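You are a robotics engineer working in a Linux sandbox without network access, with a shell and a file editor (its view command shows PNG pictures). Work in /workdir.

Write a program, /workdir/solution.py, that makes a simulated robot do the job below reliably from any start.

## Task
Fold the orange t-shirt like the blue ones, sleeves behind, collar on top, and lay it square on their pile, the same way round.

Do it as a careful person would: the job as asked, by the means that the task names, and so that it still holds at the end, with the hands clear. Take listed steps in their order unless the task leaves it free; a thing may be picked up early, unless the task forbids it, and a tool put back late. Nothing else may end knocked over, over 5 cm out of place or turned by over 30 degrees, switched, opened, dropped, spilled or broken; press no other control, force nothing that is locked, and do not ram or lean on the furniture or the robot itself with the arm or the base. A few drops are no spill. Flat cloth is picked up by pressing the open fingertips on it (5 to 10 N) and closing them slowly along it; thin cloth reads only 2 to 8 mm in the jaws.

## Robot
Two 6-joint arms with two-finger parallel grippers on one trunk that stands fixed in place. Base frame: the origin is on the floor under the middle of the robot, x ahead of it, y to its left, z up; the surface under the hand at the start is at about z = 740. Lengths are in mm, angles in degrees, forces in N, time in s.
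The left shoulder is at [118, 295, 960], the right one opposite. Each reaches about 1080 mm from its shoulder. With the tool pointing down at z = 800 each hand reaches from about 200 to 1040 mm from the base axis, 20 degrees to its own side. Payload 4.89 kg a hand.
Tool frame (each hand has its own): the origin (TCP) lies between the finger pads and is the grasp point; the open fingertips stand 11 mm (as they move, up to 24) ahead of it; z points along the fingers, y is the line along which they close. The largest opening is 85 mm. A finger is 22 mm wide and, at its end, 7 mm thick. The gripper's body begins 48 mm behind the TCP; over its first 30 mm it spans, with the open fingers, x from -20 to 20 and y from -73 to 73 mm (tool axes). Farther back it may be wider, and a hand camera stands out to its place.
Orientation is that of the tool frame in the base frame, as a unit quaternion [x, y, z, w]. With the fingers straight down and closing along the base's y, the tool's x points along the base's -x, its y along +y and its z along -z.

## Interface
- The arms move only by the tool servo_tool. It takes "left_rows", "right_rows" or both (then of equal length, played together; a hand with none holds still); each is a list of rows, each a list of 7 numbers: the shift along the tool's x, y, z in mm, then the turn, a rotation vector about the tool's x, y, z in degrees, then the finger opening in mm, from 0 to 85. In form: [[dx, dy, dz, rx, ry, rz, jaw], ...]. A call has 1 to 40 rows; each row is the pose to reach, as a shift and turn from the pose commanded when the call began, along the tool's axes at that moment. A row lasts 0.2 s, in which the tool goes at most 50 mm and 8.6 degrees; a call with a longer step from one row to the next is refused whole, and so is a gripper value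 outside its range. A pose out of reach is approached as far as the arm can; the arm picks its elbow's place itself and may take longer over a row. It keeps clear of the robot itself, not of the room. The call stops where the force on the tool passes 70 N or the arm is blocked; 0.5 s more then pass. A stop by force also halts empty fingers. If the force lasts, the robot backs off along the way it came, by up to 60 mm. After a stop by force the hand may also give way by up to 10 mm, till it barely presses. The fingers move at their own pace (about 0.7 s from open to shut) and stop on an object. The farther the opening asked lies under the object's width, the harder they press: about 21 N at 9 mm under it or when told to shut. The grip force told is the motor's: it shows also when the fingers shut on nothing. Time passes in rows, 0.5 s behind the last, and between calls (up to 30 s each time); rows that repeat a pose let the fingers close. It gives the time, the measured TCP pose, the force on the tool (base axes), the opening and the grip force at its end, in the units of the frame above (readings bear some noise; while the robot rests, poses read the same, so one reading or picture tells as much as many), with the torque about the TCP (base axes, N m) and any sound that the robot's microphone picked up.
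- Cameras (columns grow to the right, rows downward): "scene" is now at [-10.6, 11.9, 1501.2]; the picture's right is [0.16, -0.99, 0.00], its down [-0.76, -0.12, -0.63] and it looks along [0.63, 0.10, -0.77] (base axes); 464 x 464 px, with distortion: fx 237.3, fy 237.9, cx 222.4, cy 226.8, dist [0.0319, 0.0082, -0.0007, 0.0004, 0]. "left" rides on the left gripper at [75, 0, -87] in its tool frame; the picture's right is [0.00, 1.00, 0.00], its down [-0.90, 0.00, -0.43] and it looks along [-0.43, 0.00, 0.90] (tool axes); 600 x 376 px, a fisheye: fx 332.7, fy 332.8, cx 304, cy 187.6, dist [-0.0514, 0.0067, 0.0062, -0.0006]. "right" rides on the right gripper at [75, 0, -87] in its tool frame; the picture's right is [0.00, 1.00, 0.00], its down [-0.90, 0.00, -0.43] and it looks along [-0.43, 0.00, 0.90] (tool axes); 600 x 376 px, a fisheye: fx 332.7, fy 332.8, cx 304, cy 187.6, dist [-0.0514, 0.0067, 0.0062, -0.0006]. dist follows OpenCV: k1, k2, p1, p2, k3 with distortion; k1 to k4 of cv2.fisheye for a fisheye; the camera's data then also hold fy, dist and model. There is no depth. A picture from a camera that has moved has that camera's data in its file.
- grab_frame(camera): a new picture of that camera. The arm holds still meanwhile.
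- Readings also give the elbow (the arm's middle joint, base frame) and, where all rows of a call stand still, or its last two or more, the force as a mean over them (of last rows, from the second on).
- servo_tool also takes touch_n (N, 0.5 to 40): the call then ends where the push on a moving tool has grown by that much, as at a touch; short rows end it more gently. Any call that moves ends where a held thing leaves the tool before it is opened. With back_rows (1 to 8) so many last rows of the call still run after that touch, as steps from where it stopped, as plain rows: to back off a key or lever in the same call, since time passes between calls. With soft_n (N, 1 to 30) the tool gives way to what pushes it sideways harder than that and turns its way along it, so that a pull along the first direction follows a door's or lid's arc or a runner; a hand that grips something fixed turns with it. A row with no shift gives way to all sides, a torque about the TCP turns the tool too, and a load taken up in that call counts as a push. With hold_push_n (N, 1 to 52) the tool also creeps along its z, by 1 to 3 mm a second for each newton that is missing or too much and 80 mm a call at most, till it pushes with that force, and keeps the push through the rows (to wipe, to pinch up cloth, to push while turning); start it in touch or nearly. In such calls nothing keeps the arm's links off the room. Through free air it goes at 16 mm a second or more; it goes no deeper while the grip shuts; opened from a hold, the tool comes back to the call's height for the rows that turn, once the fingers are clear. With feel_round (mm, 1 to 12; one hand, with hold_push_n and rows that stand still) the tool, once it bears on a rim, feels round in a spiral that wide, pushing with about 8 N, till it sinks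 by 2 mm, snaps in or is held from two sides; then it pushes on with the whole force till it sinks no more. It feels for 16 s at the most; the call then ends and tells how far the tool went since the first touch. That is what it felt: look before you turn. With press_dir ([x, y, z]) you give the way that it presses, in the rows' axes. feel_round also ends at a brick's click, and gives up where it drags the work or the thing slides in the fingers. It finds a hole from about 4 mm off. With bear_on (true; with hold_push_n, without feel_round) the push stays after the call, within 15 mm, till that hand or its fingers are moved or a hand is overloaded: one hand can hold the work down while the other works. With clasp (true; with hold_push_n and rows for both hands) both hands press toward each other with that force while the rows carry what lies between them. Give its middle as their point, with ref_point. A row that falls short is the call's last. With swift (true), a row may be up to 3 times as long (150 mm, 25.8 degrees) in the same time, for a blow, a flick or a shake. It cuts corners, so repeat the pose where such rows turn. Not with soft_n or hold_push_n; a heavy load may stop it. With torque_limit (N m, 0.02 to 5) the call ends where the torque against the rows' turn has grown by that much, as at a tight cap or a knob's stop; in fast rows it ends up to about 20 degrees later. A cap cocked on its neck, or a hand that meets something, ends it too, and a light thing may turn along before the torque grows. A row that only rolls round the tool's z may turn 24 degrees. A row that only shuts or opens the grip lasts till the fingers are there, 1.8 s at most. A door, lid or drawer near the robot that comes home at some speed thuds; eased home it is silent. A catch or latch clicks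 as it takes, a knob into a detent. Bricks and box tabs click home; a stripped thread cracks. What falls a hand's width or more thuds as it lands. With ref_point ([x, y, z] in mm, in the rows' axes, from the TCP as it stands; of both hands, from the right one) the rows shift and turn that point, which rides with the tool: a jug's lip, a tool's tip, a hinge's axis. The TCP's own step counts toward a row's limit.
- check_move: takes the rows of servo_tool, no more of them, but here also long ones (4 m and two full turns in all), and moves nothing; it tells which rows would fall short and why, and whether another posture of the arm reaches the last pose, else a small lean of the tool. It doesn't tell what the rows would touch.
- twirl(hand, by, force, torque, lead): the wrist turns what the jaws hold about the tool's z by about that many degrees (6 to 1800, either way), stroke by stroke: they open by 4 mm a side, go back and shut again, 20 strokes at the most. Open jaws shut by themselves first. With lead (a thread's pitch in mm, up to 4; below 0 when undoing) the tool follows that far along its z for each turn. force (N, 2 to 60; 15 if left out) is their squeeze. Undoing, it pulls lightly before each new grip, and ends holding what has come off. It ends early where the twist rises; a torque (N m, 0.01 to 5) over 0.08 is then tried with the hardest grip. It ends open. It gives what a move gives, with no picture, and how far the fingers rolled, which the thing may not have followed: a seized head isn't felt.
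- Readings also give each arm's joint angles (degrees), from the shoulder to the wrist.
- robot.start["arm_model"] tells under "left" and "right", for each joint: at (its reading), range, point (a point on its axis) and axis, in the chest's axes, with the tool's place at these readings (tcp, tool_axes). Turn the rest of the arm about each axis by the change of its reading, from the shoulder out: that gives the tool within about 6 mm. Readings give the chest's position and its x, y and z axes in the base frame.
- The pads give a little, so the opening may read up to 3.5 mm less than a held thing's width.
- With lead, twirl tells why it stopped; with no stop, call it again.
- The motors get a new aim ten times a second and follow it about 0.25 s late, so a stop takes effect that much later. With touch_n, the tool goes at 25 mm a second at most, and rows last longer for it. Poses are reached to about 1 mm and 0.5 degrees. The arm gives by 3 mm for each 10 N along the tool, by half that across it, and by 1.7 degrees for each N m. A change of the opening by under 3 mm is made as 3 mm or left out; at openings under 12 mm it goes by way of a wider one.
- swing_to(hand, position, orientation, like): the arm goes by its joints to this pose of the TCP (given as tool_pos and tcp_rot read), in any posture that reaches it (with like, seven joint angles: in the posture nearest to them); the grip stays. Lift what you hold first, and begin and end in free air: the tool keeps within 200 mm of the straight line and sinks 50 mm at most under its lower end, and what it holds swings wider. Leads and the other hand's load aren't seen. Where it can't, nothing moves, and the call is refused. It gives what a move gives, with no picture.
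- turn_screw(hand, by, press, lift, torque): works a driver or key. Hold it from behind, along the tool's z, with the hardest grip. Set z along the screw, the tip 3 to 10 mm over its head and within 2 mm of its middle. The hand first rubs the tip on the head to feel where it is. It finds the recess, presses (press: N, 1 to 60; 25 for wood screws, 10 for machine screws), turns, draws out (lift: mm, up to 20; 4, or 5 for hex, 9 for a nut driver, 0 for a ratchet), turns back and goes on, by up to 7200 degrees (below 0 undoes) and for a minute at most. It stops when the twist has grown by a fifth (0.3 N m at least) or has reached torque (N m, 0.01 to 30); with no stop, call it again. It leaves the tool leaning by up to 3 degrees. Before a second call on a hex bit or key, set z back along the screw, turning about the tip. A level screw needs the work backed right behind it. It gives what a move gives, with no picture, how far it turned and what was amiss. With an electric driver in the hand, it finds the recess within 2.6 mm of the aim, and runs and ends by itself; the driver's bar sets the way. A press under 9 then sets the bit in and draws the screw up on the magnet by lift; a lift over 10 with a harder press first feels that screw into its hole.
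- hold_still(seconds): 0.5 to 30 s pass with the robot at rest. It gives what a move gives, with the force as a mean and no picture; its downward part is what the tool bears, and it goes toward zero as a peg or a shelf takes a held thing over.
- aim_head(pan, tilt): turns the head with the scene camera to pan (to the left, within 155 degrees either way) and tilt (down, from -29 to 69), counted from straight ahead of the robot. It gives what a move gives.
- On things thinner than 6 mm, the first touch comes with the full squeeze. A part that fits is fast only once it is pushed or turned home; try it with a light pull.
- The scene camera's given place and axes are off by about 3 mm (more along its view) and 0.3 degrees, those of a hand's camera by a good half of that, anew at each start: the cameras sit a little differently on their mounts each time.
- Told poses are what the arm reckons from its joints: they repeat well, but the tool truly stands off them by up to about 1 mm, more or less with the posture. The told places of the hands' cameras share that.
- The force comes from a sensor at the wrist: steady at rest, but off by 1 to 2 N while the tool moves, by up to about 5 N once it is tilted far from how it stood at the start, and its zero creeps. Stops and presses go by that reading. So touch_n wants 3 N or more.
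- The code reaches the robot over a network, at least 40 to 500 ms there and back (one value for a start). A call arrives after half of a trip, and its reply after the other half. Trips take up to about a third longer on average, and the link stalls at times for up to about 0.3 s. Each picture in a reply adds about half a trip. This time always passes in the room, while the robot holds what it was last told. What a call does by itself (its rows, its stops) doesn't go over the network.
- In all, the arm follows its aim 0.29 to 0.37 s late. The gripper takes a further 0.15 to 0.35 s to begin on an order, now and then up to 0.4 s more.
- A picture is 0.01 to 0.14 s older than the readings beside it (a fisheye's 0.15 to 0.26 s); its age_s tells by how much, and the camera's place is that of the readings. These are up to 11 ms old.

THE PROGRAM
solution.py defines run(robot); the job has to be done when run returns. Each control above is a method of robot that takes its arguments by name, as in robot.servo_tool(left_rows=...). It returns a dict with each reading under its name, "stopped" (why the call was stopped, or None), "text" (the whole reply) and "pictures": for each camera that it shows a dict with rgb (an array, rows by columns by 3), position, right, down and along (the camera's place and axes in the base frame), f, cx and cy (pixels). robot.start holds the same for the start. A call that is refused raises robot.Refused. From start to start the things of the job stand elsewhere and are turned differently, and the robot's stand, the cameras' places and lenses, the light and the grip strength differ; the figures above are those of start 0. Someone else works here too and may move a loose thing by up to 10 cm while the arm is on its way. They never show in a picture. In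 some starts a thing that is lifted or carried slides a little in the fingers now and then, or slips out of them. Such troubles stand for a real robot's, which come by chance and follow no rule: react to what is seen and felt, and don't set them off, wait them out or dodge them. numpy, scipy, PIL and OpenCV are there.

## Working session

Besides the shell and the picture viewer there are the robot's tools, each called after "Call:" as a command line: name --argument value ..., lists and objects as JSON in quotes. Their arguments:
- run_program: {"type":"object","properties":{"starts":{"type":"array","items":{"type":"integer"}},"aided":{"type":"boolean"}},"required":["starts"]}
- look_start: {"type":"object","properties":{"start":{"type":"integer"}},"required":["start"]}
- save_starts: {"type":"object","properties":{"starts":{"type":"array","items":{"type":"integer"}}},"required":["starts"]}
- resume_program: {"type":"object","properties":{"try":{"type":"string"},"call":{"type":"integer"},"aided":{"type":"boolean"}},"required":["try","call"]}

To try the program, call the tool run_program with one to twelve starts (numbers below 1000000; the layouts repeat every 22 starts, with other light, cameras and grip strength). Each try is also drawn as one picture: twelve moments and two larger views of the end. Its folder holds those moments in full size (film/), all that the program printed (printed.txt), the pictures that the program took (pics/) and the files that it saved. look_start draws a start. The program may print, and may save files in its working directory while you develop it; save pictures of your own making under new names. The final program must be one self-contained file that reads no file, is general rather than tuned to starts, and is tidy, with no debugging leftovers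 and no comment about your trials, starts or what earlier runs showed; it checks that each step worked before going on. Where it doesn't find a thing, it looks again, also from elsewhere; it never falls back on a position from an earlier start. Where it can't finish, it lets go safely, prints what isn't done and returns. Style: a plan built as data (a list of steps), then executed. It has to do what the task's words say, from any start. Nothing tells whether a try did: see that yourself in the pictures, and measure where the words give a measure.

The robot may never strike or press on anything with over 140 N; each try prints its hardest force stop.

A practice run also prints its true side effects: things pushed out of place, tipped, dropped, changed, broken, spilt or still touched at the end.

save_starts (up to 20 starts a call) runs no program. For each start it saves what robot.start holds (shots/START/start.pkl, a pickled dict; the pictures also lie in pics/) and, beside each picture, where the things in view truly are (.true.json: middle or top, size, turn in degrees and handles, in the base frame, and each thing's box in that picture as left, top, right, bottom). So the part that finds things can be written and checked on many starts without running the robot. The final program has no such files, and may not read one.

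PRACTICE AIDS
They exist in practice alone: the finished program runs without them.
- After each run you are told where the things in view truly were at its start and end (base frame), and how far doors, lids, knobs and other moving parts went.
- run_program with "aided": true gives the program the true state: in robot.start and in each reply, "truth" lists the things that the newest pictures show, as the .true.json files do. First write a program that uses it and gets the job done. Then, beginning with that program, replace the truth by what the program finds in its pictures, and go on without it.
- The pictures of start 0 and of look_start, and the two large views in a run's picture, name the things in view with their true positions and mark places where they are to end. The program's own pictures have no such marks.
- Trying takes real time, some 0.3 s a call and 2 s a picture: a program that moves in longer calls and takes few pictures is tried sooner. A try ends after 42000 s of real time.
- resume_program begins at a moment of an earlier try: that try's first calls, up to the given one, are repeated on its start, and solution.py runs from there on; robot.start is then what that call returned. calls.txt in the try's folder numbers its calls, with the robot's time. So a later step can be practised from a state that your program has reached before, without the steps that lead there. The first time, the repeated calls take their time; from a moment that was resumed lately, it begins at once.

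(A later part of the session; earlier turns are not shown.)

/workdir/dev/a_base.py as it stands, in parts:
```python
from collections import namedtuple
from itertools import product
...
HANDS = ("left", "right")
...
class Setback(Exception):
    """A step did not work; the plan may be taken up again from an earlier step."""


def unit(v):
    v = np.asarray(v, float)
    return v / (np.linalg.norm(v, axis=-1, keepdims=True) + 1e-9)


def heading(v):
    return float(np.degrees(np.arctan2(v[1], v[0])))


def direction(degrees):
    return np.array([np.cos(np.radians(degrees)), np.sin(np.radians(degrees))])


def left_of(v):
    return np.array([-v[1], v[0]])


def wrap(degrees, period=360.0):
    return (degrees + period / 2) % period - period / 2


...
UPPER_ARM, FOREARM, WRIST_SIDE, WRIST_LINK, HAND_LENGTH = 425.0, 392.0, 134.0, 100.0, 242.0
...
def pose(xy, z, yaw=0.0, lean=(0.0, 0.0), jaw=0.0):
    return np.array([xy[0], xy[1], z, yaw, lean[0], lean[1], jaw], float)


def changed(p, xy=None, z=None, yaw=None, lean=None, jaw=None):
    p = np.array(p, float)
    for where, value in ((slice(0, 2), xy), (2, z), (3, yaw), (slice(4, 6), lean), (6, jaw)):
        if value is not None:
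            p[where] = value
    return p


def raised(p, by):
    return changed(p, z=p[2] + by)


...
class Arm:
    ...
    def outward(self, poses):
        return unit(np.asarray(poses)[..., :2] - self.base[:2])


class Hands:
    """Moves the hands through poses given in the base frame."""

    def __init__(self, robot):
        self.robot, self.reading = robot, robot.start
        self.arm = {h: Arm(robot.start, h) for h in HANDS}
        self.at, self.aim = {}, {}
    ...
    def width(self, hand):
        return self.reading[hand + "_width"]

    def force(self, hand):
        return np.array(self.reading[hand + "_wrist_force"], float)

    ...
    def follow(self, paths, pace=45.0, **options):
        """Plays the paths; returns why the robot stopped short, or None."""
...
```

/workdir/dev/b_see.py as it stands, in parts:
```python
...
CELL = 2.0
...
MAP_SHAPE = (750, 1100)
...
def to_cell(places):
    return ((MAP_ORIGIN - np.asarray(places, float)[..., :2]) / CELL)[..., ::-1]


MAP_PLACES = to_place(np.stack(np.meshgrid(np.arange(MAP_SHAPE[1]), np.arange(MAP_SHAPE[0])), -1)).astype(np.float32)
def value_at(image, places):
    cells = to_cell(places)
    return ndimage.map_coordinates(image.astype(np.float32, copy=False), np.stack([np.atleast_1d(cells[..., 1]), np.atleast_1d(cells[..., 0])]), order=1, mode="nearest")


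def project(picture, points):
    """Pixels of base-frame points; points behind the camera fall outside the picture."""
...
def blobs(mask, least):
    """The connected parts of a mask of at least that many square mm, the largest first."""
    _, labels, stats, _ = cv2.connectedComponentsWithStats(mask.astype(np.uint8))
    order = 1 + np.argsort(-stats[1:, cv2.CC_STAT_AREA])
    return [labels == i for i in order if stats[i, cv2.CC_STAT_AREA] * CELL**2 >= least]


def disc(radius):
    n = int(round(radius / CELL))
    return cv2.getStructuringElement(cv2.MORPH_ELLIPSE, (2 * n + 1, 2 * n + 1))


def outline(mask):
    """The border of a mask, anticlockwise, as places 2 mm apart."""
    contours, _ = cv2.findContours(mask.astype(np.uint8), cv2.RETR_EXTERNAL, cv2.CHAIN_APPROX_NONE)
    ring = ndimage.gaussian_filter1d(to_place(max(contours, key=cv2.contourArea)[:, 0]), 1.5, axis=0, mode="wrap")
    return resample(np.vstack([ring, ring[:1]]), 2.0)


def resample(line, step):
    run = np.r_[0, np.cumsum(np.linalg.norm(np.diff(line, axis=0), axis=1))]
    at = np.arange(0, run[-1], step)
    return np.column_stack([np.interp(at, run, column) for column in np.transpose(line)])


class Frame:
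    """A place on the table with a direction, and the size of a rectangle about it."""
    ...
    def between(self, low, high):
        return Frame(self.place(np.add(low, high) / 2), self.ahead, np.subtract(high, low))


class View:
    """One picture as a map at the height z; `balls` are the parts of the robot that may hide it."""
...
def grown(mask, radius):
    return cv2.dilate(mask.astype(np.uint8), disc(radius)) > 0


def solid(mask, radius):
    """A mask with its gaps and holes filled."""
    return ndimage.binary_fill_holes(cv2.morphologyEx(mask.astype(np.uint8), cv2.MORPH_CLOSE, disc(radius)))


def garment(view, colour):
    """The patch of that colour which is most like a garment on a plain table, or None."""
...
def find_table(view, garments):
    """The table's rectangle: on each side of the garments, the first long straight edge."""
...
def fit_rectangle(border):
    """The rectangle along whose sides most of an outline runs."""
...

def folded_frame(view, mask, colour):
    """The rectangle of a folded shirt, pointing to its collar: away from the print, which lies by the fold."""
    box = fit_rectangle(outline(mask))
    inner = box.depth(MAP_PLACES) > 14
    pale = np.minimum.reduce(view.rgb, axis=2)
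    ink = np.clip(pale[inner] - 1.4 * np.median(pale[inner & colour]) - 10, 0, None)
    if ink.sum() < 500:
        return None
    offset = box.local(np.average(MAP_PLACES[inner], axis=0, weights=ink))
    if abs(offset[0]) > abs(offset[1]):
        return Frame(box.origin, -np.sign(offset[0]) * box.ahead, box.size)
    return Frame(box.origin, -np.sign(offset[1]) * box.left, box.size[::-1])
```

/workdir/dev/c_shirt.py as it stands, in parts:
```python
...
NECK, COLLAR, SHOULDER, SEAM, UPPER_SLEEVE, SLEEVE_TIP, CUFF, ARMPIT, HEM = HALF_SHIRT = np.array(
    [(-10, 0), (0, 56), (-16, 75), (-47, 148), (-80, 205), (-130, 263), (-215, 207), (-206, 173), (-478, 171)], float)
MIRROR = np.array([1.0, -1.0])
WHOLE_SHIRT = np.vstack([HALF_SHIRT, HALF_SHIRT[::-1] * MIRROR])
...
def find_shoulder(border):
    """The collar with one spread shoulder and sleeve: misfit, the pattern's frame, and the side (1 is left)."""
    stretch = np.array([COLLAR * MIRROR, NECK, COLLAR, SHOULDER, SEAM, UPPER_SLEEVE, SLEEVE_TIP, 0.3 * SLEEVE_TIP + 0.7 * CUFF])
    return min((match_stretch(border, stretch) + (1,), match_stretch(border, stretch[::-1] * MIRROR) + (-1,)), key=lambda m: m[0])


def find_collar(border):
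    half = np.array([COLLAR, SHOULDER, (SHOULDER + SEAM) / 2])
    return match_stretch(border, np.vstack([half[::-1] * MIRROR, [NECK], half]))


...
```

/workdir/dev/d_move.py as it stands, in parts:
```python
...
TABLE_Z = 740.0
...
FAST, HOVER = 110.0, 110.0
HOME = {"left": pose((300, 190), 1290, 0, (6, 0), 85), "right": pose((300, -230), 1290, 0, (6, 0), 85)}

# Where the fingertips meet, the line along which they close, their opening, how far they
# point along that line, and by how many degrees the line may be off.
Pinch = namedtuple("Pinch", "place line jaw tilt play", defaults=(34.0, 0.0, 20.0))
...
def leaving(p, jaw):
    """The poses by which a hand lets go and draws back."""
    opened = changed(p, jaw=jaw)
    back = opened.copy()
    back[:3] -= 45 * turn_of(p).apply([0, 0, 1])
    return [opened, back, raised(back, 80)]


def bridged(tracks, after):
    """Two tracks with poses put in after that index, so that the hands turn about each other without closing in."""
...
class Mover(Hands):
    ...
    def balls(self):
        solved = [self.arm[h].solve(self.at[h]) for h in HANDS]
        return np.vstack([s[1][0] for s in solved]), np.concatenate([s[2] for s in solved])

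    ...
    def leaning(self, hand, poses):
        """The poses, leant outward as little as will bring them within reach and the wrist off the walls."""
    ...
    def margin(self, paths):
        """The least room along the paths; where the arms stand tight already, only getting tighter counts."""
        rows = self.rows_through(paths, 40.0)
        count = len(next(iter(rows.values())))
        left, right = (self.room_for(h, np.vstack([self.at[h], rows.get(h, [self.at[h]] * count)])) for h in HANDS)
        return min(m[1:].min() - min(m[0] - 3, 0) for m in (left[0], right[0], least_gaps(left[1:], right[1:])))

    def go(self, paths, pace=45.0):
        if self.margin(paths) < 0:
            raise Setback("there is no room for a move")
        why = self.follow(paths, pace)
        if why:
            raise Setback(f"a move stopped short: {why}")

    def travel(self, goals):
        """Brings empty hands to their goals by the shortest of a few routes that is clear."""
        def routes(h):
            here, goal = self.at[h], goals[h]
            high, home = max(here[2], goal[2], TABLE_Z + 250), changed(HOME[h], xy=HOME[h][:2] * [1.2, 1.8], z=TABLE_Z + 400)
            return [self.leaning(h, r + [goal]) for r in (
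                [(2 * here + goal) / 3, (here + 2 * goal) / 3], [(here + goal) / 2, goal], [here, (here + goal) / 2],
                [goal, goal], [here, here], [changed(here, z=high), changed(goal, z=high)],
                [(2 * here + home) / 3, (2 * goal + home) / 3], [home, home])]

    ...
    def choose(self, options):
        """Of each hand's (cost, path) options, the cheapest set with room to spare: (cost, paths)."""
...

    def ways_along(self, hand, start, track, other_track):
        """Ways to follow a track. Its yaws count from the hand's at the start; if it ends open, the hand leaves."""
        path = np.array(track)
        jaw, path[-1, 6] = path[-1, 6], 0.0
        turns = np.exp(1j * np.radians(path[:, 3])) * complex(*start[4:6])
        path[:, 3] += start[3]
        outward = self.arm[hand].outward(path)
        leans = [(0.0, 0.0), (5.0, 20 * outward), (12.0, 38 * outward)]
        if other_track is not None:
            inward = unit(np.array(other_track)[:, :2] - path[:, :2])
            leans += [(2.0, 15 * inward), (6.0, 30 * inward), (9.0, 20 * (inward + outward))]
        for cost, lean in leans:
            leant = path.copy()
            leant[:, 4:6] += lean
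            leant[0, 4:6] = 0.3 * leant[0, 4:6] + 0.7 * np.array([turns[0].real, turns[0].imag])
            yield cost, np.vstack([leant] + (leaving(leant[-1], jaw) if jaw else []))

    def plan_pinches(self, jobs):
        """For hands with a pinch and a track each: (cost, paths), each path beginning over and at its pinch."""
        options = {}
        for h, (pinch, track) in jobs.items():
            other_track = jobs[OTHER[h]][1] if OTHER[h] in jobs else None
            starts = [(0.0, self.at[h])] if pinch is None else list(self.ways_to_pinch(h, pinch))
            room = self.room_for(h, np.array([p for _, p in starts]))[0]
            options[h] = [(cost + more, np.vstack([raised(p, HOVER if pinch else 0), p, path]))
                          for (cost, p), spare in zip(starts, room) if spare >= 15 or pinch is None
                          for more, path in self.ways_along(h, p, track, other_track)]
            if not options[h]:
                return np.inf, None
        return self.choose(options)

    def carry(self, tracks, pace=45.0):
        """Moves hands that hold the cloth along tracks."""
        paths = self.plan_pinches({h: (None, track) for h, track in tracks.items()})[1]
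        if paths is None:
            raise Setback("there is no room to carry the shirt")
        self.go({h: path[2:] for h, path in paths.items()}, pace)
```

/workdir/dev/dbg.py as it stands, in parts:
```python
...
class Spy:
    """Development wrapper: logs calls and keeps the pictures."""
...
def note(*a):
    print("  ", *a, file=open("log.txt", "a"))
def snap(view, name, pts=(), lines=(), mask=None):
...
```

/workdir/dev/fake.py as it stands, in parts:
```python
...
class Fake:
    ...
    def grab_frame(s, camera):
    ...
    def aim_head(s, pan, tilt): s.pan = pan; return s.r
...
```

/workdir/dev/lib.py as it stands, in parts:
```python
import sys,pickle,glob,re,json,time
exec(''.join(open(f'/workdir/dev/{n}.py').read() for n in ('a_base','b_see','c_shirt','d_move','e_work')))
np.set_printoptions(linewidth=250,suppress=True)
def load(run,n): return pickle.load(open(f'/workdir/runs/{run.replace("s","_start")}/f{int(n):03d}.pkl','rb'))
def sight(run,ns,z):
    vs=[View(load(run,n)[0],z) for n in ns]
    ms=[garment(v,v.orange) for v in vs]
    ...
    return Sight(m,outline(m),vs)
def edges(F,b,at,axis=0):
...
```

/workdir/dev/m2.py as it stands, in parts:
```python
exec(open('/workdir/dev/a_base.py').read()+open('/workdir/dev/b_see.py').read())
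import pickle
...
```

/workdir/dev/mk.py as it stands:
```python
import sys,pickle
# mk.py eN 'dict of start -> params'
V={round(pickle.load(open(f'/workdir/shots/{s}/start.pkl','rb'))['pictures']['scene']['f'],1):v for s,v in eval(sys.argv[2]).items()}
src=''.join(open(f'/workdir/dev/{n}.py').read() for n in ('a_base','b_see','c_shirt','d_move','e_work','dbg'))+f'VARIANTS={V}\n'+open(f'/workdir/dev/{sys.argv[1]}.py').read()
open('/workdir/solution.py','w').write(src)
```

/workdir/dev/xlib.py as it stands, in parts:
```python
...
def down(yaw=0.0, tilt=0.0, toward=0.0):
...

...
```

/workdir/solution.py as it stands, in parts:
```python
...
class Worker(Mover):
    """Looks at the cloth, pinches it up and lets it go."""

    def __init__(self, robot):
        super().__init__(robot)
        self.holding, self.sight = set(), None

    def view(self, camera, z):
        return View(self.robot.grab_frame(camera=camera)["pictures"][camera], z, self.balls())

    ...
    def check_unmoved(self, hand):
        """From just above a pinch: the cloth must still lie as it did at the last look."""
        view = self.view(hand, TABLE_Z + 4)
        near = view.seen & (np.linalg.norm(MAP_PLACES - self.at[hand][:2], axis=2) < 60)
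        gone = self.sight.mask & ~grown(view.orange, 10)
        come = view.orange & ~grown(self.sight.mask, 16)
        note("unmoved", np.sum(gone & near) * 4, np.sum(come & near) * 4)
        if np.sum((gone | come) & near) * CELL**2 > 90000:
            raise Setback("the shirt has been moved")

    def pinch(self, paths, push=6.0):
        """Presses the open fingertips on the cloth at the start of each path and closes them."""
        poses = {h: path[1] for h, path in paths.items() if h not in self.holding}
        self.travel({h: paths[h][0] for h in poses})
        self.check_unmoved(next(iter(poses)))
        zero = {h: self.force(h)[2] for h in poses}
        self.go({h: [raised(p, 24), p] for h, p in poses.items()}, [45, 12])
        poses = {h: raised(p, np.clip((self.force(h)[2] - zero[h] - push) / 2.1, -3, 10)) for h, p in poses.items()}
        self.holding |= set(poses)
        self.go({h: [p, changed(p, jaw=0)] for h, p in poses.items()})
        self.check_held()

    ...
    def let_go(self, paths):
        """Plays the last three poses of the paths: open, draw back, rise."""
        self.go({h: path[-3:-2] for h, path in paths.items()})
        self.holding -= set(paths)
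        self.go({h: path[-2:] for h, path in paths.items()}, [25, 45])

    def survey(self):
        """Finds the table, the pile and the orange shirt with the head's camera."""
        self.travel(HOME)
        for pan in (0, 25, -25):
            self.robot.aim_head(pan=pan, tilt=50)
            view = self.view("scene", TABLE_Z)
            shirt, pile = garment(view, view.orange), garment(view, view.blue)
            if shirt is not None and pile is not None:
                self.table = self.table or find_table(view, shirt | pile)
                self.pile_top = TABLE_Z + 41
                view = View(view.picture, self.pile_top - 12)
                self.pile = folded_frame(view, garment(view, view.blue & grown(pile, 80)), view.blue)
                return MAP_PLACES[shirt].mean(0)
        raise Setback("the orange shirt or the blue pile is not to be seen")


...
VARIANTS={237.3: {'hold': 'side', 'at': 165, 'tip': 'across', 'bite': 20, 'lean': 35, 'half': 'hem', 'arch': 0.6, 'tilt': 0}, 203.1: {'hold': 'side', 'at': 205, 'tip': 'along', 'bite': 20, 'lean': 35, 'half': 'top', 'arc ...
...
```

View /workdir/pics/a.png

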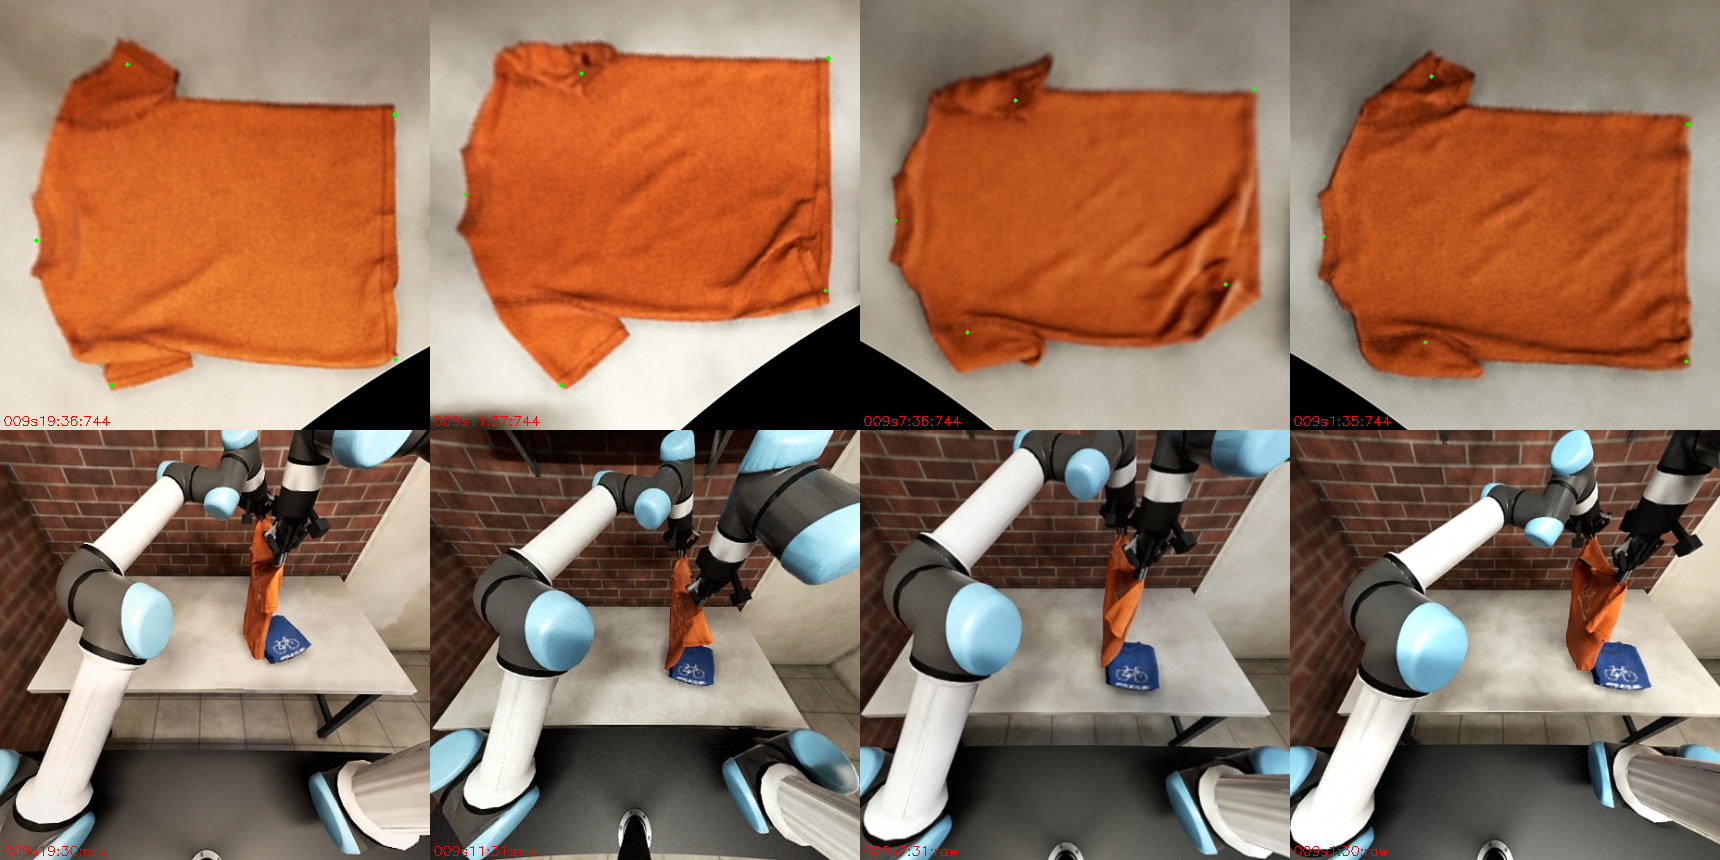

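```bash
cd /workdir; python3 - <<'E'
s=open('dev/a_base.py').read()
s=s.replace('''    """A step did not work; the plan may be taken up again from an earlier step."""
''','''    """A step did not work, but it can be tried again."""


class Spoilt(Setback):
    """The shirt has lost its shape and has to be opened out anew."""
''')
open('dev/a_base.py','w').write(s)

s=open('dev/c_shirt.py').read()
s=s[:s.index('def find_collar')]+'''def top_edge(left):
    return np.array([np.interp(abs(left), HALF_SHIRT[:6, 1], HALF_SHIRT[:6, 0]), left])


def pattern(left=np.inf, right=np.inf, bottom=HEM[0]):
    """The outline of the shirt with its sides and its lower part folded in at these distances."""
    return np.clip(resample(WHOLE_SHIRT, 2.0), (bottom, -right), (0, left))


def fit_pattern(border, shape, ahead):
    """The frame that lays a shape over an outline, turned about as `ahead` tells."""
    shape, tree = resample(shape, 8.0), cKDTree(border)
    middle = shape.mean(0)

    def frame(v):
        about = Frame(border.mean(0) + v[:2], direction(heading(ahead) + v[2] / 4))
        return Frame(about.place(-middle), about.ahead)

    v = np.zeros(3)
    for reach in (30.0, 6.0):
        v = optimize.least_squares(lambda v: tree.query(frame(v).place(shape))[0], v, loss="cauchy", f_scale=reach).x
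    return frame(v)


def crossing(frame, border, axis, at, sign):
    """The outermost place where the border crosses the line at which that coordinate of the frame is `at`."""
    local = frame.local(border)
    return border[np.argmax(sign * local[:, 1 - axis] - 20 * np.maximum(abs(local[:, axis] - at) - 3, 0))]


def outermost(border, way):
    return border[np.argmax(border @ way)]


def nearest(border, place):
    return border[np.argmin(np.linalg.norm(border - place, axis=1))]


def filled(polygon):
    return cv2.fillPoly(np.zeros(MAP_SHAPE, np.uint8), [to_cell(polygon).round().astype(np.int32)], 1) > 0


'''
open('dev/c_shirt.py','w').write(s)

s=open('dev/b_see.py').read()
s=s[:s.index('def folded_frame')]+'''def ink(view, mask):
    """Where the white print shows on a garment."""
    inner = ~grown(~mask, 14) & view.seen
    pale = cv2.GaussianBlur(view.rgb.min(2) / (view.rgb.max(2) + 10), (0, 0), 1.0)
    return inner & (pale > np.median(pale[inner]) + 0.15) & (view.grey > np.median(view.grey[inner])) if inner.any() else inner


def extent(frame, border):
    local = frame.local(border)
    return frame.between(*np.percentile(local, (3, 97), axis=0))


def folded_frame(view, mask):
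    """The rectangle of a folded shirt, pointing to its collar: away from the print, which lies by the fold."""
    border, printed = outline(mask), ink(view, mask)
    if printed.sum() * CELL**2 < 300:
        return None
    box = fit_rectangle(border)
    offset = MAP_PLACES[printed].mean(0) - box.origin
    return extent(Frame(box.origin, min((box.ahead, box.left, -box.ahead, -box.left), key=lambda way: way @ offset)), border)


def height_of(places, pictures, heights):
    """The height at which two pictures agree best about these places."""
    def likeness(z):
        points = np.column_stack([places, np.full(len(places), z)])
        a, b = (ndimage.map_coordinates(grey, project(p, points).T[::-1], order=1) for p, grey in zip(pictures, greys))
        return np.nan_to_num(np.corrcoef(a, b)[0, 1])

    greys = [cv2.GaussianBlur(np.mean(p["rgb"], axis=2), (0, 0), 1.2) for p in pictures]
    return max(heights, key=likeness)


'''
open('dev/b_see.py','w').write(s)

s=open('dev/d_move.py').read()
a=s.index('    def ways_along'); b=s.index('    def plan_pinches')
s=s[:a]+'''    def ways_along(self, hand, start, track, other_track):
        """Ways to follow a track. Its yaws count from the hand's at the start; if it ends open, the hand leaves."""
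        arm, path = self.arm[hand], np.array(track)
        jaw, path[-1, 6] = path[-1, 6], 0.0
        wanted, facing = path[:, 3] + start[3], arm.facing(path)
        path[:, 3] = np.clip(wanted, facing - 160, facing + 160)
        outward = arm.outward(path)
        leans = [(0.0, 0.0), (5.0, 20 * outward), (12.0, 38 * outward)]
        if other_track is not None:
            inward = unit(np.array(other_track)[:, :2] - path[:, :2])
            leans += [(2.0, 15 * inward), (6.0, 30 * inward), (9.0, 20 * (inward + outward))]
        for (cost, lean), share in product(leans, (1.0, 0.5, 0.0) if path[:, 4:6].any() else (1.0,)):
            leant = path.copy()
            leant[:, 4:6] = share * leant[:, 4:6] + lean
            leant[0, 4:6] = 0.3 * leant[0, 4:6] + 0.7 * start[4:6]
            yield (cost + 0.3 * abs(wanted - path[:, 3]).max() + 24 * (1 - share),
                   np.vstack([leant] + (leaving(leant[-1], jaw) if jaw else [])))

'''+s[b:]
a=s.index('    def carry(self')
s=s[:a]+'''    def plan_pair(self, jobs):
        """The better way to share two jobs between the hands: (cost, paths)."""
        return min((self.plan_pinches(dict(zip(order, jobs))) for order in (HANDS, HANDS[::-1])), key=lambda plan: plan[0])


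'''
open('dev/d_move.py','w').write(s)
s=open('dev/a_base.py').read()
s=s.replace('''self.base[:2])


class Hands:''','''self.base[:2])

    def facing(self, poses):
        """About the heading of the arm at these poses."""
        x, y = (poses[:, :2] - self.base[:2]).T
        return np.degrees(np.arctan2(y, x) + self.side * np.arcsin(WRIST_SIDE / np.maximum(np.hypot(x, y), 200)))


class Hands:''')
open('dev/a_base.py','w').write(s)
E
cat > dev/e_work.py <<'E'
# ---------------------------------------------------------------- handling cloth

Sight = namedtuple("Sight", "mask border views z")


def paths_of(plan, purpose):
    if plan[1] is None:
        raise Spoilt(f"the hands cannot reach to {purpose}")
    return plan[1]


def part(paths, first, last=None):
    return {h: path[first:last] for h, path in paths.items()}


class Worker(Mover):
    """Looks at the cloth, pinches it up and lets it go."""

    def __init__(self, robot):
        super().__init__(robot)
        self.holding = set()
        self.sight = self.whereabouts = self.shirt = self.bed = None
        self.openings = 0

    def view(self, camera, z):
        return View(self.robot.grab_frame(camera=camera)["pictures"][camera], z, self.balls())

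    def viewpoints(self, hand, target):
        usual = heading(self.table.ahead) / 2 - 30 * self.arm[hand].side
        for turn, (back, height, lean) in product(np.arange(-75, 76, 15), ((250, 500, 11), (170, 500, 5), (340, 450, 20))):
            way = direction(usual + turn)
            yield 0.3 * abs(turn) + abs(back - 250) / 8, [pose(target - back * way, TABLE_Z + height, usual + turn, lean * way, 85)]

    def viewpoints_above(self, hand, target):
        for turn in np.arange(-150, 151, 15):
            yaw = heading(self.arm[hand].outward(target)) + turn
            p = pose(target + 39 * direction(yaw), TABLE_Z + 370, yaw, -17 * direction(yaw), 85)
            yield 0.05 * abs(turn) + np.linalg.norm(self.leaning(hand, p) - p), [p]

    def views_of(self, target, z, above=None):
        """Views from the free hands; that of the hand named `above` is from straight above, and comes first."""
        free = sorted((h for h in HANDS if h not in self.holding), key=lambda h: h != above)
        paths = self.choose({h: list((self.viewpoints_above if h == above else self.viewpoints)(h, target)) for h in free})[1]
        self.travel({h: paths[h][0] if paths else HOME[h] for h in free})
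        return [self.view(h, z) for h in free]

    def look(self, z=TABLE_Z + 4, above=None):
        """Looks at the shirt, and once more from a better place if it is not where it was left."""
        for _ in range(3):
            views = self.views_of(self.whereabouts, z, above)
            cloth = np.any([v.orange for v in views], 0) & np.all([v.orange | ~v.seen for v in views], 0)
            patches = blobs(solid(cloth & (self.table.depth(MAP_PLACES) > -10), 4), 5000)
            if not patches:
                self.whereabouts = MAP_PLACES[self.search()[1]].mean(0)
                continue
            self.sight = Sight(patches[0], outline(patches[0]), views, z)
            aimed, self.whereabouts = self.whereabouts, MAP_PLACES[patches[0]].mean(0)
            if np.linalg.norm(aimed - self.whereabouts) < 160 or self.holding:
                return self.sight
        raise Setback("the orange shirt is not to be seen from close by")

    def search(self):
        """Looks round with the head: its view, and in it the orange shirt and the pile."""
        self.travel(HOME)
        for pan in (0, 25, -25):
            self.robot.aim_head(pan=pan, tilt=50)
            view = self.view("scene", TABLE_Z)
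            shirt, pile = garment(view, view.orange), garment(view, view.blue)
            if shirt is not None and (pile is not None or self.pile):
                return view, shirt, pile
        raise Setback("the orange shirt or the blue pile is not to be seen")

    def measure_pile(self, near):
        for _ in range(3):
            views = self.views_of(near, self.pile_top - 10, "right")
            mask = garment(views[0], views[0].blue)
            if mask is None:
                mask = self.search()[2]
            if mask is None:
                break
            aimed, near = near, MAP_PLACES[mask].mean(0)
            if np.linalg.norm(near - aimed) > 40:
                continue
            places = MAP_PLACES[~grown(~mask, 16) & views[1].seen]
            if self.pile is None and len(places) > 2000:
                self.pile_top = height_of(places, [v.picture for v in views], TABLE_Z + np.arange(10.0, 150.0))
            view = View(views[0].picture, self.pile_top - 10)
            pile = folded_frame(view, garment(view, view.blue))
            if pile:
                self.pile = pile
                return
        raise Setback("the top of the blue pile is not to be made out")

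    def check_unmoved(self, hand):
        """From just above a pinch: the cloth must still lie as it did at the last look."""
        view = self.view(hand, self.sight.z)
        near = view.seen & (np.linalg.norm(MAP_PLACES - self.at[hand][:2], axis=2) < 60)
        gone = self.sight.mask & ~grown(solid(view.orange, 10), 10)
        come = view.orange & ~grown(self.sight.mask, 20)
        note("unmoved", np.sum(gone & near) * 4, np.sum(come & near) * 4)
        if np.sum((gone | come) & near) * CELL**2 > 600:
            raise Setback("the shirt has been moved")

    def pinch(self, paths, push=6.0):
        """Presses the open fingertips on the cloth at the start of each path and closes them."""
        poses = {h: path[1] for h, path in paths.items() if h not in self.holding}
        self.travel({h: paths[h][0] for h in poses})
        for h in poses:
            self.check_unmoved(h)
        self.sight, zero = None, {h: self.force(h)[2] for h in poses}
        for harder in (0.0, 3.0):
            self.go({h: [raised(p, 24), raised(p, 8), p] for h, p in poses.items()})
            pressed = {h: raised(p, np.clip((self.force(h)[2] - zero[h] - push - harder) / 2.1, -3, 10)) for h, p in poses.items()}
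            self.go({h: [p, changed(p, jaw=0)] for h, p in pressed.items()})
            self.holding |= {h for h in poses if self.has_cloth(h)}
            poses = {h: p for h, p in poses.items() if h not in self.holding}
            if not poses:
                return
            self.go({h: [raised(self.at[h], 24), raised(p, 24)] for h, p in poses.items()})
        raise Setback("the fingers caught no cloth")

    def has_cloth(self, hand):
        return self.width(hand) > 0.8

    def bring(self, paths, pace=45.0):
        """Moves hands that hold the cloth."""
        try:
            self.go(paths, pace)
        except Setback as setback:
            raise Spoilt(str(setback)) from None
        if not all(map(self.has_cloth, self.holding)):
            raise Spoilt("the cloth slipped out of the fingers")

    def plan_onward(self, tracks):
        return paths_of(self.plan_pinches({h: (None, track) for h, track in tracks.items()}), "carry the shirt")

    def let_go(self, paths):
        """Plays the last three poses of the paths: open, draw back, rise."""
        self.go(part(paths, -3, -2))
        self.holding -= set(paths)
        self.go(part(paths, -2), [20, 45])

    def free_hands(self):
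        """After a setback: lays down what is still held, opens the hands and lifts them clear."""
        self.sight, self.holding = None, set(filter(self.has_cloth, self.holding))
        for h in sorted(HANDS, key=lambda h: h in self.holding):
            if h in self.holding and self.at[h][2] > self.pile_top + 60:
                shift = self.open_place(300, 330) - np.mean([self.at[k][:2] for k in self.holding], 0)
                for share in (1.0, 0.6, 0.0):
                    paths = self.plan_pinches({k: (None, [pose(self.at[k][:2] + share * shift, z) for z in (self.at[k][2], self.pile_top + 50)])
                                               for k in self.holding})[1]
                    if paths and not self.follow(part(paths, 2)):
                        break
            if self.at[h][2] < TABLE_Z + 200 or self.at[h][6] == 0:
                self.follow({h: [changed(self.at[h], jaw=max(self.at[h][6], 40))]})
                for path in (leaving(self.at[h], self.at[h][6]), [raised(self.at[h], 100)]):
                    if self.margin({h: self.leaning(h, path)}) >= 0:
                        self.follow({h: self.leaning(h, path)})
                        break
            self.holding.discard(h)
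            if self.holding:
                with suppress(Setback):
                    self.travel({h: ASIDE[h]})

    def open_place(self, from_edge, from_pile, least=0.0):
        """A place on the free part of the table: so far from its near edge and left of the pile, and `least` ahead of the robot."""
        place = self.table.place((from_edge - self.table.size[0] / 2, self.table.local(self.pile.corners())[:, 1].max() + from_pile))
        return place + max(0.0, least - place @ self.table.ahead) * self.table.ahead


E
sed -i 's/^from collections import namedtuple/from collections import namedtuple\nfrom contextlib import suppress\nfrom functools import partial/' dev/a_base.py
python3 - <<'E'
s=open('/workdir/dev/d_move.py').read()
s=s.replace('''(6, 0), 85)}
''','''(6, 0), 85)}
ASIDE = {"left": pose((360, 340), 1140, jaw=85), "right": pose((360, -420), 1140, jaw=85)}
''').replace("changed(HOME[h], xy=HOME[h][:2] * [1.2, 1.8], z=TABLE_Z + 400)","ASIDE[h]")
open('/workdir/dev/d_move.py','w').write(s)
E
cat > dev/f_jobs.py <<'E'
# ---------------------------------------------------------------- pinches and tracks
# A job is a pinch and the track of poses along which the pinched cloth is then taken.

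def edge_pinch(point, inward, bite=24.0, jaw=34.0, tilt=0.0, play=20.0):
    """A pinch across an edge, with the inner finger `bite` mm in from it."""
    return Pinch(point + (bite - jaw / 2) * inward, inward, jaw, tilt, play)


def corners_of(sight, radius, bonus=0.0):
    """The corners of the cloth as (place, way inward), the sharpest first."""
    fullness = value_at(cv2.filter2D(sight.mask.astype(np.float32), -1, disc(radius) / disc(radius).sum()), sight.border) - bonus
    places, found = MAP_PLACES[sight.mask], []
    for point in sight.border[np.argsort(fullness)]:
        if len(found) < 6 and all(np.linalg.norm(point - other) > 50 for other, _ in found):
            found.append((point, unit(places[np.linalg.norm(places - point, axis=1) < 45].mean(0) - point)))
    return found


def lay_track(end, way, depth, drag, turn, surface=TABLE_Z, lean=0.0, jaw=34.0, clear=50.0):
    """Lays down cloth that hangs `depth` deep: it touches with its lower end and is drawn out along `way`."""
    def at(hanging, behind, opening=0.0):
        return pose(end - (min(hanging, depth) + behind) * way, surface + 10 + hanging, turn, -lean * way * (1 - 0.8 * min(hanging / depth, 1)), opening)

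    return [at(depth + clear, drag), at(depth, drag), at(depth / 2, 0.5 * drag), at(30, 0.15 * drag), at(0, 0, jaw)]


def fold_track(pinch, on_line, way, land, arch, lean=35.0):
    """Takes an edge over a fold line, in an arch that is too low to lift the rest."""
    to_line = (on_line - pinch.place) @ way
    flap = to_line - pinch.jaw / 2
    shift = (to_line + np.sqrt(max(flap**2 - land**2, 0)) + 3) * way
    track = [pose(pinch.place + shift * (1 - np.cos(np.pi * s)) / 2, TABLE_Z + land * s**0.5 + max(arch * flap, 22) * np.sin(np.pi * s), 0, -lean * s * way)
             for s in np.linspace(0, 1, 9)[1:]]
    return track[:-1] + [changed(track[-1], jaw=21)]


def paired(pinches, tracks, after):
    return list(zip(pinches, bridged(tracks, after)))


def shoulder_jobs(shirt, border, bed, face_up):
    """Takes the shirt by its shoulders and lays it face down in the frame `bed`."""
    pinches, tracks, flip = [], [], -1 if face_up else 1
    turn = wrap(heading(bed.ahead) - heading(flip * shirt.ahead))
    for side in (1, -1):
        hold = top_edge(side * V["at"])
        pinch = edge_pinch(nearest(border, shirt.place(hold)), unit(-shirt.ahead - 0.45 * side * shirt.left))
        end = bed.place((hold + (-18, V["wide"] * side)) * (1, flip))
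        pinches.append(pinch)
        tracks.append([pose(pinch.place, TABLE_Z + 60)] + lay_track(end, bed.ahead, hold[0] - HEM[0] - 5, LAY_DRAG, turn - side * V["skew"]))
    return paired(pinches, tracks, 0)


def side_jobs(shirt, border, side, half_width):
    """Folds one side in, by the corner of the hem and the tip of the sleeve."""
    outward = side * shirt.left
    corner = shirt.local(outermost(border, outward - shirt.ahead))
    pinches = [edge_pinch(crossing(shirt, border, 0, corner[0] + 13, side), -outward, 18.0, 30.0),
               edge_pinch(outermost(border, outward + 0.3 * shirt.ahead), -outward, 24.0, 30.0)]
    return [(pinch, fold_track(pinch, shirt.place((0, side * half_width)), -outward, 14.0, 0.8)) for pinch in pinches]


def half_jobs(shirt, border):
    """Folds the hem up to the collar."""
    sign = 1 if V["half"] == "hem" else -1
    top = np.mean([shirt.local(crossing(shirt, border, 1, side * COLLAR[1], 1))[0] for side in (1, -1)])
    hem = np.mean([shirt.local(crossing(shirt, border, 1, side * COLLAR[1], -1))[0] for side in (1, -1)])
    pinches = [edge_pinch(crossing(shirt, border, 1, side * 84, -sign), sign * shirt.ahead, 24.0, 36.0) for side in (1, -1)]
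    return [(pinch, fold_track(pinch, shirt.place(((top + hem) / 2 + sign * V["over"], 0)), sign * shirt.ahead, 24.0, V["arch"], 25.0)) for pinch in pinches]


def pile_jobs(packet, border, pile, pile_top):
    """Takes the packet by its fold, which turns it over, and lays it on the pile from the collar's end."""
    pinches, tracks, flip = [], [], -1 if V["half"] == "hem" else 1
    turn, depth = wrap(heading(pile.ahead) - heading(flip * packet.ahead)), packet.size[0] - 20
    for side in (1, -1):
        pinch = edge_pinch(crossing(packet, border, 1, side * V["span"], -1), packet.ahead, V["bite"], V["bite"] + 14, V["tilt"], 10.0)
        end = pile.place((20 - packet.size[0] / 2, flip * side * (V["span"] + 1)))
        pinches.append(pinch)
        tracks.append([pose(pinch.place + 10 * packet.ahead, TABLE_Z + 50), pose(pinch.place + 0.45 * depth * packet.ahead, TABLE_Z + 0.9 * depth),
                       pose(pinch.place + 0.7 * depth * packet.ahead, pile_top + depth + 30)]
                      + lay_track(end, -pile.ahead, depth, V["drag"], turn, pile_top, V["lean"], 34.0, 30.0))
    return paired(pinches, tracks, 2)


E
cat > dev/g_plan.py <<'E'
# ---------------------------------------------------------------- the steps

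LAY_DRAG = 50.0
TIME_LIMIT = 330.0


def survey(work):
    view, shirt, pile = work.search()
    work.table = find_table(view, shirt | pile)
    work.whereabouts, work.pile_top = MAP_PLACES[shirt].mean(0), TABLE_Z + 40
    work.measure_pile(MAP_PLACES[pile].mean(0))


def free_shoulders(sight):
    """The shirt's frame if its collar and both shoulders lie open, else None."""
    misfit, shirt, side = find_shoulder(sight.border)
    stray = np.sum(sight.mask & ~grown(filled(shirt.place(WHOLE_SHIRT)), 40)) / sight.mask.sum()
    far_seam = shirt.place(SEAM * (1, -side))
    off = np.linalg.norm(nearest(sight.border, far_seam) - far_seam)
    note("shoulder", round(misfit, 1), round(stray, 3), round(off), side)
    return shirt if misfit < 6.5 and stray < 0.08 and off < 40 else None


def draw_out(work):
    """Lifts the shirt by a corner and draws it over the table, so that the opposite corner trails behind."""
    along = work.table.left
    corners = corners_of(work.sight, 40)
    corners = corners[work.openings // 2 % 3:] + corners
    track = [pose(work.open_place(170, s, 480), TABLE_Z + z) for s, z in ((130, 400), (60, 630), (100, 560), (380, 300), (700, 80))]
    for hand, (point, inward) in product(HANDS, corners):
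        pinch = Pinch(point + 15 * inward, left_of(inward), 40.0)
        onward = track if hand == "left" else track[:3] + [pose(work.open_place(170, 330, 480), TABLE_Z + 120, jaw=50)]
        paths = work.plan_pinches({hand: (pinch, [pose(pinch.place, TABLE_Z + 70)] + onward)})[1]
        if paths:
            break
    work.pinch(paths_of((0, paths), "a corner of the shirt"))
    work.openings += 1
    work.bring(part(paths, 2, 5), [35, 70, 70])
    work.whereabouts = work.open_place(170, 300, 480)
    if hand == "right":
        work.bring(part(paths, 5, -3))
        work.let_go(paths)
        raise Setback("the shirt had to be fetched from out of the left hand's reach")
    work.bring(part(paths, 5))
    return heading(inward)


def spread_corners(work, facing):
    """Takes the trailing corner too, stretches the shirt between the hands and lays it down."""
    sight, along, ahead = work.look(), work.table.left, work.table.ahead
    start, end = work.open_place(10, 310, 380), work.open_place(380, 310, 750)
    facing = {"left": facing}

    def tracks(gap, stations):
        return {h: [pose(place + side * gap / 2 * along, TABLE_Z + z, wrap(heading(-side * along) - 25 * side - facing[h]), jaw=jaw)
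                    for place, z, jaw in stations] for h, side in zip(HANDS, (1, -1))}

    hang, lay = [(start, 390, 0)], [(start, 345, 0), (end - 45 * ahead, 40, 0), (end, 12, 40)]
    away = np.linalg.norm(sight.border - work.at["left"][:2], axis=1)
    for point, inward in corners_of(sight, 24, np.minimum(away / 1500, away / 100 - (away.max() - 60) * (1 / 100 - 1 / 1500)))[:3]:
        pinch, facing["right"] = Pinch(point + 11 * inward, left_of(inward), 32.0, play=35.0), heading(inward)
        gap = np.linalg.norm(pinch.place - work.at["left"][:2])
        whole = tracks(gap, hang + lay)
        paths = work.plan_pinches({"left": (None, [pose(work.at["left"][:2], TABLE_Z + 120)] + whole["left"]),
                                   "right": (pinch, [pose(pinch.place + 10 * along, TABLE_Z + 50)] + whole["right"])})[1]
        if paths:
            break
    snap(sight.views[0], "tail", [point], [sight.border], sight.mask)
    work.pinch(paths_of((0, paths), "the trailing corner"))
    work.bring(part(paths, 2, 4), [30, 65])
    for _ in range(10):
        facing = {h: facing[h] + work.at[h][3] - paths[h][1][3] for h in HANDS}
        pull = (work.force("right") - work.force("left"))[:2] @ along / 2
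        if pull > 1.5:
            break
        gap += 35 if pull < 0.7 else 20
        paths = work.plan_onward(tracks(gap, hang))
        work.bring(part(paths, 2))
    note("gap", round(gap), round(pull, 1))
    paths = work.plan_onward(tracks(gap - min(4 * pull, 30), lay))
    work.bring(part(paths, 2, -3), [45, 55, 30])
    work.let_go(paths)
    work.whereabouts = end - 150 * ahead


def open_out(work):
    """Works on the crumpled shirt till its collar and shoulders lie open."""
    if free_shoulders(work.sight or work.look()):
        return
    spread_corners(work, draw_out(work))
    if not free_shoulders(work.look()):
        raise Setback("the collar has not come to lie open")


def strain(work, pairs):
    """A rough measure of how hard it is for the hands to be at these pairs of places."""
    def one(hand, places):
        away = np.linalg.norm(places - work.arm[hand].base[:2], axis=1)
        return (np.maximum(away - 780, 0) / 140) ** 3 + (np.maximum(400 - away, 0) / 120) ** 3

    return np.minimum(*(one(a, pairs[:, 0]) + one(b, pairs[:, 1]) for a, b in (HANDS, HANDS[::-1]))).sum()


def beds_for(work):
    """Frames in which the flat shirt fits on the table beside the pile, the handiest first."""
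    w, hem = work.pile.size[1] / 2, HEM[0]
    pairs = [(p, p * MIRROR) for p in np.array([SEAM, (hem - LAY_DRAG + 60, SEAM[1]), (0, 84), (hem, 84), (hem / 2, 84)])]
    pairs += [(SLEEVE_TIP * m, HEM * m) for m in (1, MIRROR)]
    body = resample(np.vstack([WHOLE_SHIRT[:9], HEM - (LAY_DRAG, 0), HEM * MIRROR - (LAY_DRAG, 0), WHOLE_SHIRT[9:]]), 20.0)
    found = []
    for from_edge, from_pile, angle in product(range(240, 520, 20), range(200, 620, 20), range(0, 360, 10)):
        ahead = direction(heading(work.table.ahead) + angle)
        bed = Frame(work.open_place(from_edge, from_pile) - hem / 2 * ahead, ahead)
        places = bed.place(body)
        if work.table.depth(places).min() > 12 and work.pile.depth(places).max() < -15:
            found.append((strain(work, bed.place(pairs)) + 0.3 * (1 - ahead @ work.table.left), bed))
    found.sort(key=lambda f: f[0])
    beds = []
    for _, bed in found:
        if all(np.linalg.norm(bed.origin - b.origin) > 70 or bed.ahead @ b.ahead < 0.97 for b in beds):
            beds.append(bed)
    return beds[:10]


def folding_cost(work, bed):
    """What the folds and the way to the pile would cost with the shirt laid in that frame."""
    w = work.pile.size[1] / 2
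    packet = bed.between((HEM[0] / 2, -w), (0, w)) if V["half"] == "hem" else Frame(bed.place((HEM[0] * 0.75, 0)), -bed.ahead, (239, 2 * w))
    total = 0.0
    for jobs in (half_jobs(bed, bed.place(pattern(w, w))), pile_jobs(packet, resample(packet.corners()[[0, 1, 2, 3, 0]], 2.0), work.pile, work.pile_top),
                 side_jobs(bed, bed.place(pattern()), 1, w), side_jobs(bed, bed.place(pattern()), -1, w)):
        total += work.plan_pair(jobs)[0]
        if total == np.inf:
            break
    return total


def face_up(sight, shirt):
    chest = shirt.between((-250, -90), (-120, 90)).depth(MAP_PLACES) > 0
    return max(np.sum(ink(view, sight.mask) & chest) for view in sight.views) * CELL**2 > 600


def locate(work, shape, z=TABLE_Z + 5):
    """Fits the expected shape to the shirt as it lies; gives its border."""
    border = (work.sight or work.look(z)).border
    work.shirt = fit_pattern(border, shape, work.shirt.ahead)
    snap(work.sight.views[0], "fit", [], [work.shirt.place(shape)], work.sight.mask)
    return border


def check_shape(work, shape, slack, what):
    border = locate(work, shape)
    misses = cKDTree(border).query(work.shirt.place(resample(shape, 8.0)))[0]
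    note("misses", np.percentile(misses, (50, 60, 75, 90, 100)).round())
    if np.percentile(misses, 60) > slack:
        raise Spoilt(f"the shirt is not {what}")


def lay_flat(work):
    sight = work.sight or work.look()
    shirt = free_shoulders(sight)
    if not shirt:
        raise Spoilt("the shoulders do not lie open")
    best, turned = (np.inf, None, None), face_up(sight, shirt)
    for rank, bed in enumerate(beds_for(work)):
        if best[0] < 55 + 12 * rank:
            break
        cost, paths = work.plan_pair(shoulder_jobs(shirt, sight.border, bed, turned))
        if cost < best[0]:
            best = min(best, (cost + folding_cost(work, bed), paths, bed), key=lambda b: b[0])
        note("bed", bed.origin.round(), round(heading(bed.ahead)), round(cost, 1), round(best[0], 1), turned)
    paths, bed = paths_of(best, "lay the shirt flat"), best[2]
    work.pinch(paths)
    work.bring(part(paths, 2, 6), [30, 60, 60, 60])
    work.bring(part(paths, 6, -3), [45, 55, 55, 30])
    work.let_go(paths)
    work.shirt, work.whereabouts = bed, bed.place((HEM[0] / 2, 0))
    check_shape(work, pattern(), 16, "lying flat")
    if face_up(work.sight, work.shirt):
        raise Setback("the shirt lies face up")


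def fold(work, jobs, purpose):
    plan = work.plan_pair(jobs)
    note("cost", round(plan[0], 1), plan[1] and [(h[0], p[1, 3:6].round(), p[-4, 3:6].round()) for h, p in plan[1].items()])
    paths = paths_of(plan, purpose)
    work.pinch(paths)
    work.bring(part(paths, 2, -3), 40.0)
    work.robot.grab_frame(camera="left"); work.robot.grab_frame(camera="right")
    work.let_go(paths)


def fold_side(work, side):
    w = work.pile.size[1] / 2
    before, after = (pattern(), pattern(w)) if side == 1 else (pattern(w), pattern(w, w))
    border = locate(work, before)
    fold(work, side_jobs(work.shirt, border, side, w), "fold the side in")
    check_shape(work, after, 14, "folded straight along its side")


def packet_of(work):
    border = (work.sight or work.look(TABLE_Z + 9)).border
    box = fit_rectangle(border)
    ahead = max((box.ahead, box.left, -box.ahead, -box.left), key=lambda way: way @ work.shirt.ahead * (1 if V["half"] == "hem" else -1))
    return extent(Frame(box.origin, ahead), border), border


def fold_in_half(work):
    w = work.pile.size[1] / 2
    border = locate(work, pattern(w, w))
    fold(work, half_jobs(work.shirt, border), "fold the shirt in half")
    work.whereabouts = work.shirt.place((HEM[0] * (0.25 if V["half"] == "hem" else 0.75), 0))
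    work.measure_pile(work.pile.origin)
    packet = packet_of(work)[0]
    note("packet", packet.size.round(), "pile", work.pile.origin.round(), round(heading(work.pile.ahead), 1), work.pile.size.round(), work.pile_top)
    snap(work.sight.views[0], "half", [], [packet.corners()], work.sight.mask)


def lay_on_pile(work):
    plan = work.plan_pair(pile_jobs(*packet_of(work), work.pile, work.pile_top))
    note("cost", round(plan[0], 1), plan[1] and [(h[0], p[1, 3:6].round(), p[-4, 3:6].round()) for h, p in plan[1].items()])
    paths = paths_of(plan, "lay the shirt on the pile")
    work.pinch(paths, 7.0)
    work.bring(part(paths, 2, 8), [25, 60, 60, 70, 70, 60])
    for c in ("left", "right", "scene"): work.robot.grab_frame(camera=c)
    work.bring(part(paths, 8, -3), [30, 40, 40, 20])
    work.robot.grab_frame(camera="left"); work.robot.grab_frame(camera="right")
    work.let_go(paths)
    work.whereabouts = work.pile.origin
    sight = work.look(work.pile_top + 10, "right")
    snap(sight.views[0], "end", [], [work.pile.corners()], sight.mask)


Step = namedtuple("Step", "name action")

PLAN = [
    Step("find the table, the pile and the shirt", survey),
    Step("open the shirt out", open_out),
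    Step("lay it flat, face down", lay_flat),
    Step("fold one side and its sleeve in", partial(fold_side, side=1)),
    Step("fold the other side and its sleeve in", partial(fold_side, side=-1)),
    Step("fold it in half", fold_in_half),
    Step("lay it on the pile, collar on top", lay_on_pile),
]
AFRESH = 1


def run(robot):
    global V
    V = VARIANTS.get(round(robot.start["pictures"]["scene"]["f"], 1), next(iter(VARIANTS.values()))); note(V); robot = Spy(robot)
    work, step, setbacks = Worker(robot), 0, 0
    while step < len(PLAN):
        try:
            PLAN[step].action(work)
            step += 1
        except (Setback, robot.Refused) as setback:
            print(f"Could not {PLAN[step].name}: {setback}."); note("SETBACK", setback)
            work.free_hands()
            setbacks += 1
            if isinstance(setback, Spoilt):
                step = min(step, AFRESH)
            if setbacks > 2 or work.reading["t"] > 110:
                print("Not done:", "; ".join(s.name for s in PLAN[step:]))
                return
E
sed -i "s/'e_work','dbg'/'e_work','f_jobs','dbg'/" dev/mk.py; sed -i "s/'d_move','e_work'/'d_move','e_work','f_jobs'/" dev/lib.py
cat > dev/v7.txt <<'E'
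{s: dict(zip("at skew wide half over arch span bite tilt drag lean".split(), v)) for s, v in {
0:(150,24,0,"hem",0,.8,84,30,0,12,50), 22:(165,24,0,"hem",0,.8,84,22,0,12,50), 38:(180,24,0,"hem",0,.8,84,30,15,12,50), 19:(195,24,0,"top",4,.8,84,30,0,12,50),
7:(150,12,4,"hem",0,.6,90,26,15,0,50), 29:(165,12,4,"top",4,.5,84,22,15,0,50), 12:(180,12,4,"hem",0,.9,76,38,0,0,30), 21:(195,12,8,"top",4,.8,90,26,0,0,30),
11:(165,0,4,"hem",0,.6,84,26,30,25,50), 1:(180,0,8,"hem",0,.8,90,18,0,12,30), 15:(150,-20,0,"hem",0,.8,84,26,0,-10,50), 16:(170,-20,4,"top",4,.6,84,30,0,25,50)}.items()}
E
python3 dev/mk.py g_plan "$(cat dev/v7.txt)"; bash dev/dry.sh 0 2>&1 | grep -v -E "^#|unmoved" | cut -c1-200
```

```text
   {'at': 150, 'skew': 24, 'wide': 0, 'half': 'hem', 'over': 0, 'arch': 0.8, 'span': 84, 'bite': 30, 'tilt': 0, 'drag': 12, 'lean': 50}
   shoulder 38.4 0.0 159 -1
   gap 416 2.0
   shoulder 0.7 0.0 2 1
   shoulder 0.7 0.0 2 1
   bed [362. 172.] 170 19.6 105.6 False
   bed [896. 126.] 0 inf 105.6 False
   bed [921.  64.] -21 inf 105.6 False
   bed [637. -47.] -80 inf 105.6 False
   bed [896. 206.] 0 inf 105.6 False
   misses [1. 1. 1. 2. 4.]
   cost 12.1 [('l', array([-10.,  15.,  -3.]), array([-10.,  -6., -34.])), ('r', array([-10.,   0.,   0.]), array([-10.,  14., -22.]))]
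   misses [2. 2. 3. 4. 6.]
   cost 36.0 [('l', array([-10.,  15.,  -3.]), array([-10.,   6.,  34.])), ('r', array([10., 30.,  5.]), array([10., 19., 50.]))]
   misses [ 3.  4.  6.  7. 10.]
   cost 16.0 [('l', array([-101.,   -0.,    0.]), array([-101.,   12.,   -2.])), ('r', array([79., -0.,  0.]), array([79., 25., -5.]))]
   packet [242. 220.] pile [ 569. -215.] 25.0 [233. 207.] 781.0
   cost 27.5 [('l', array([-100.,   -0.,    0.]), array([-65.,  23.,  11.])), ('r', array([80., -0.,  0.]), array([115.,  23.,  11.]))]
```

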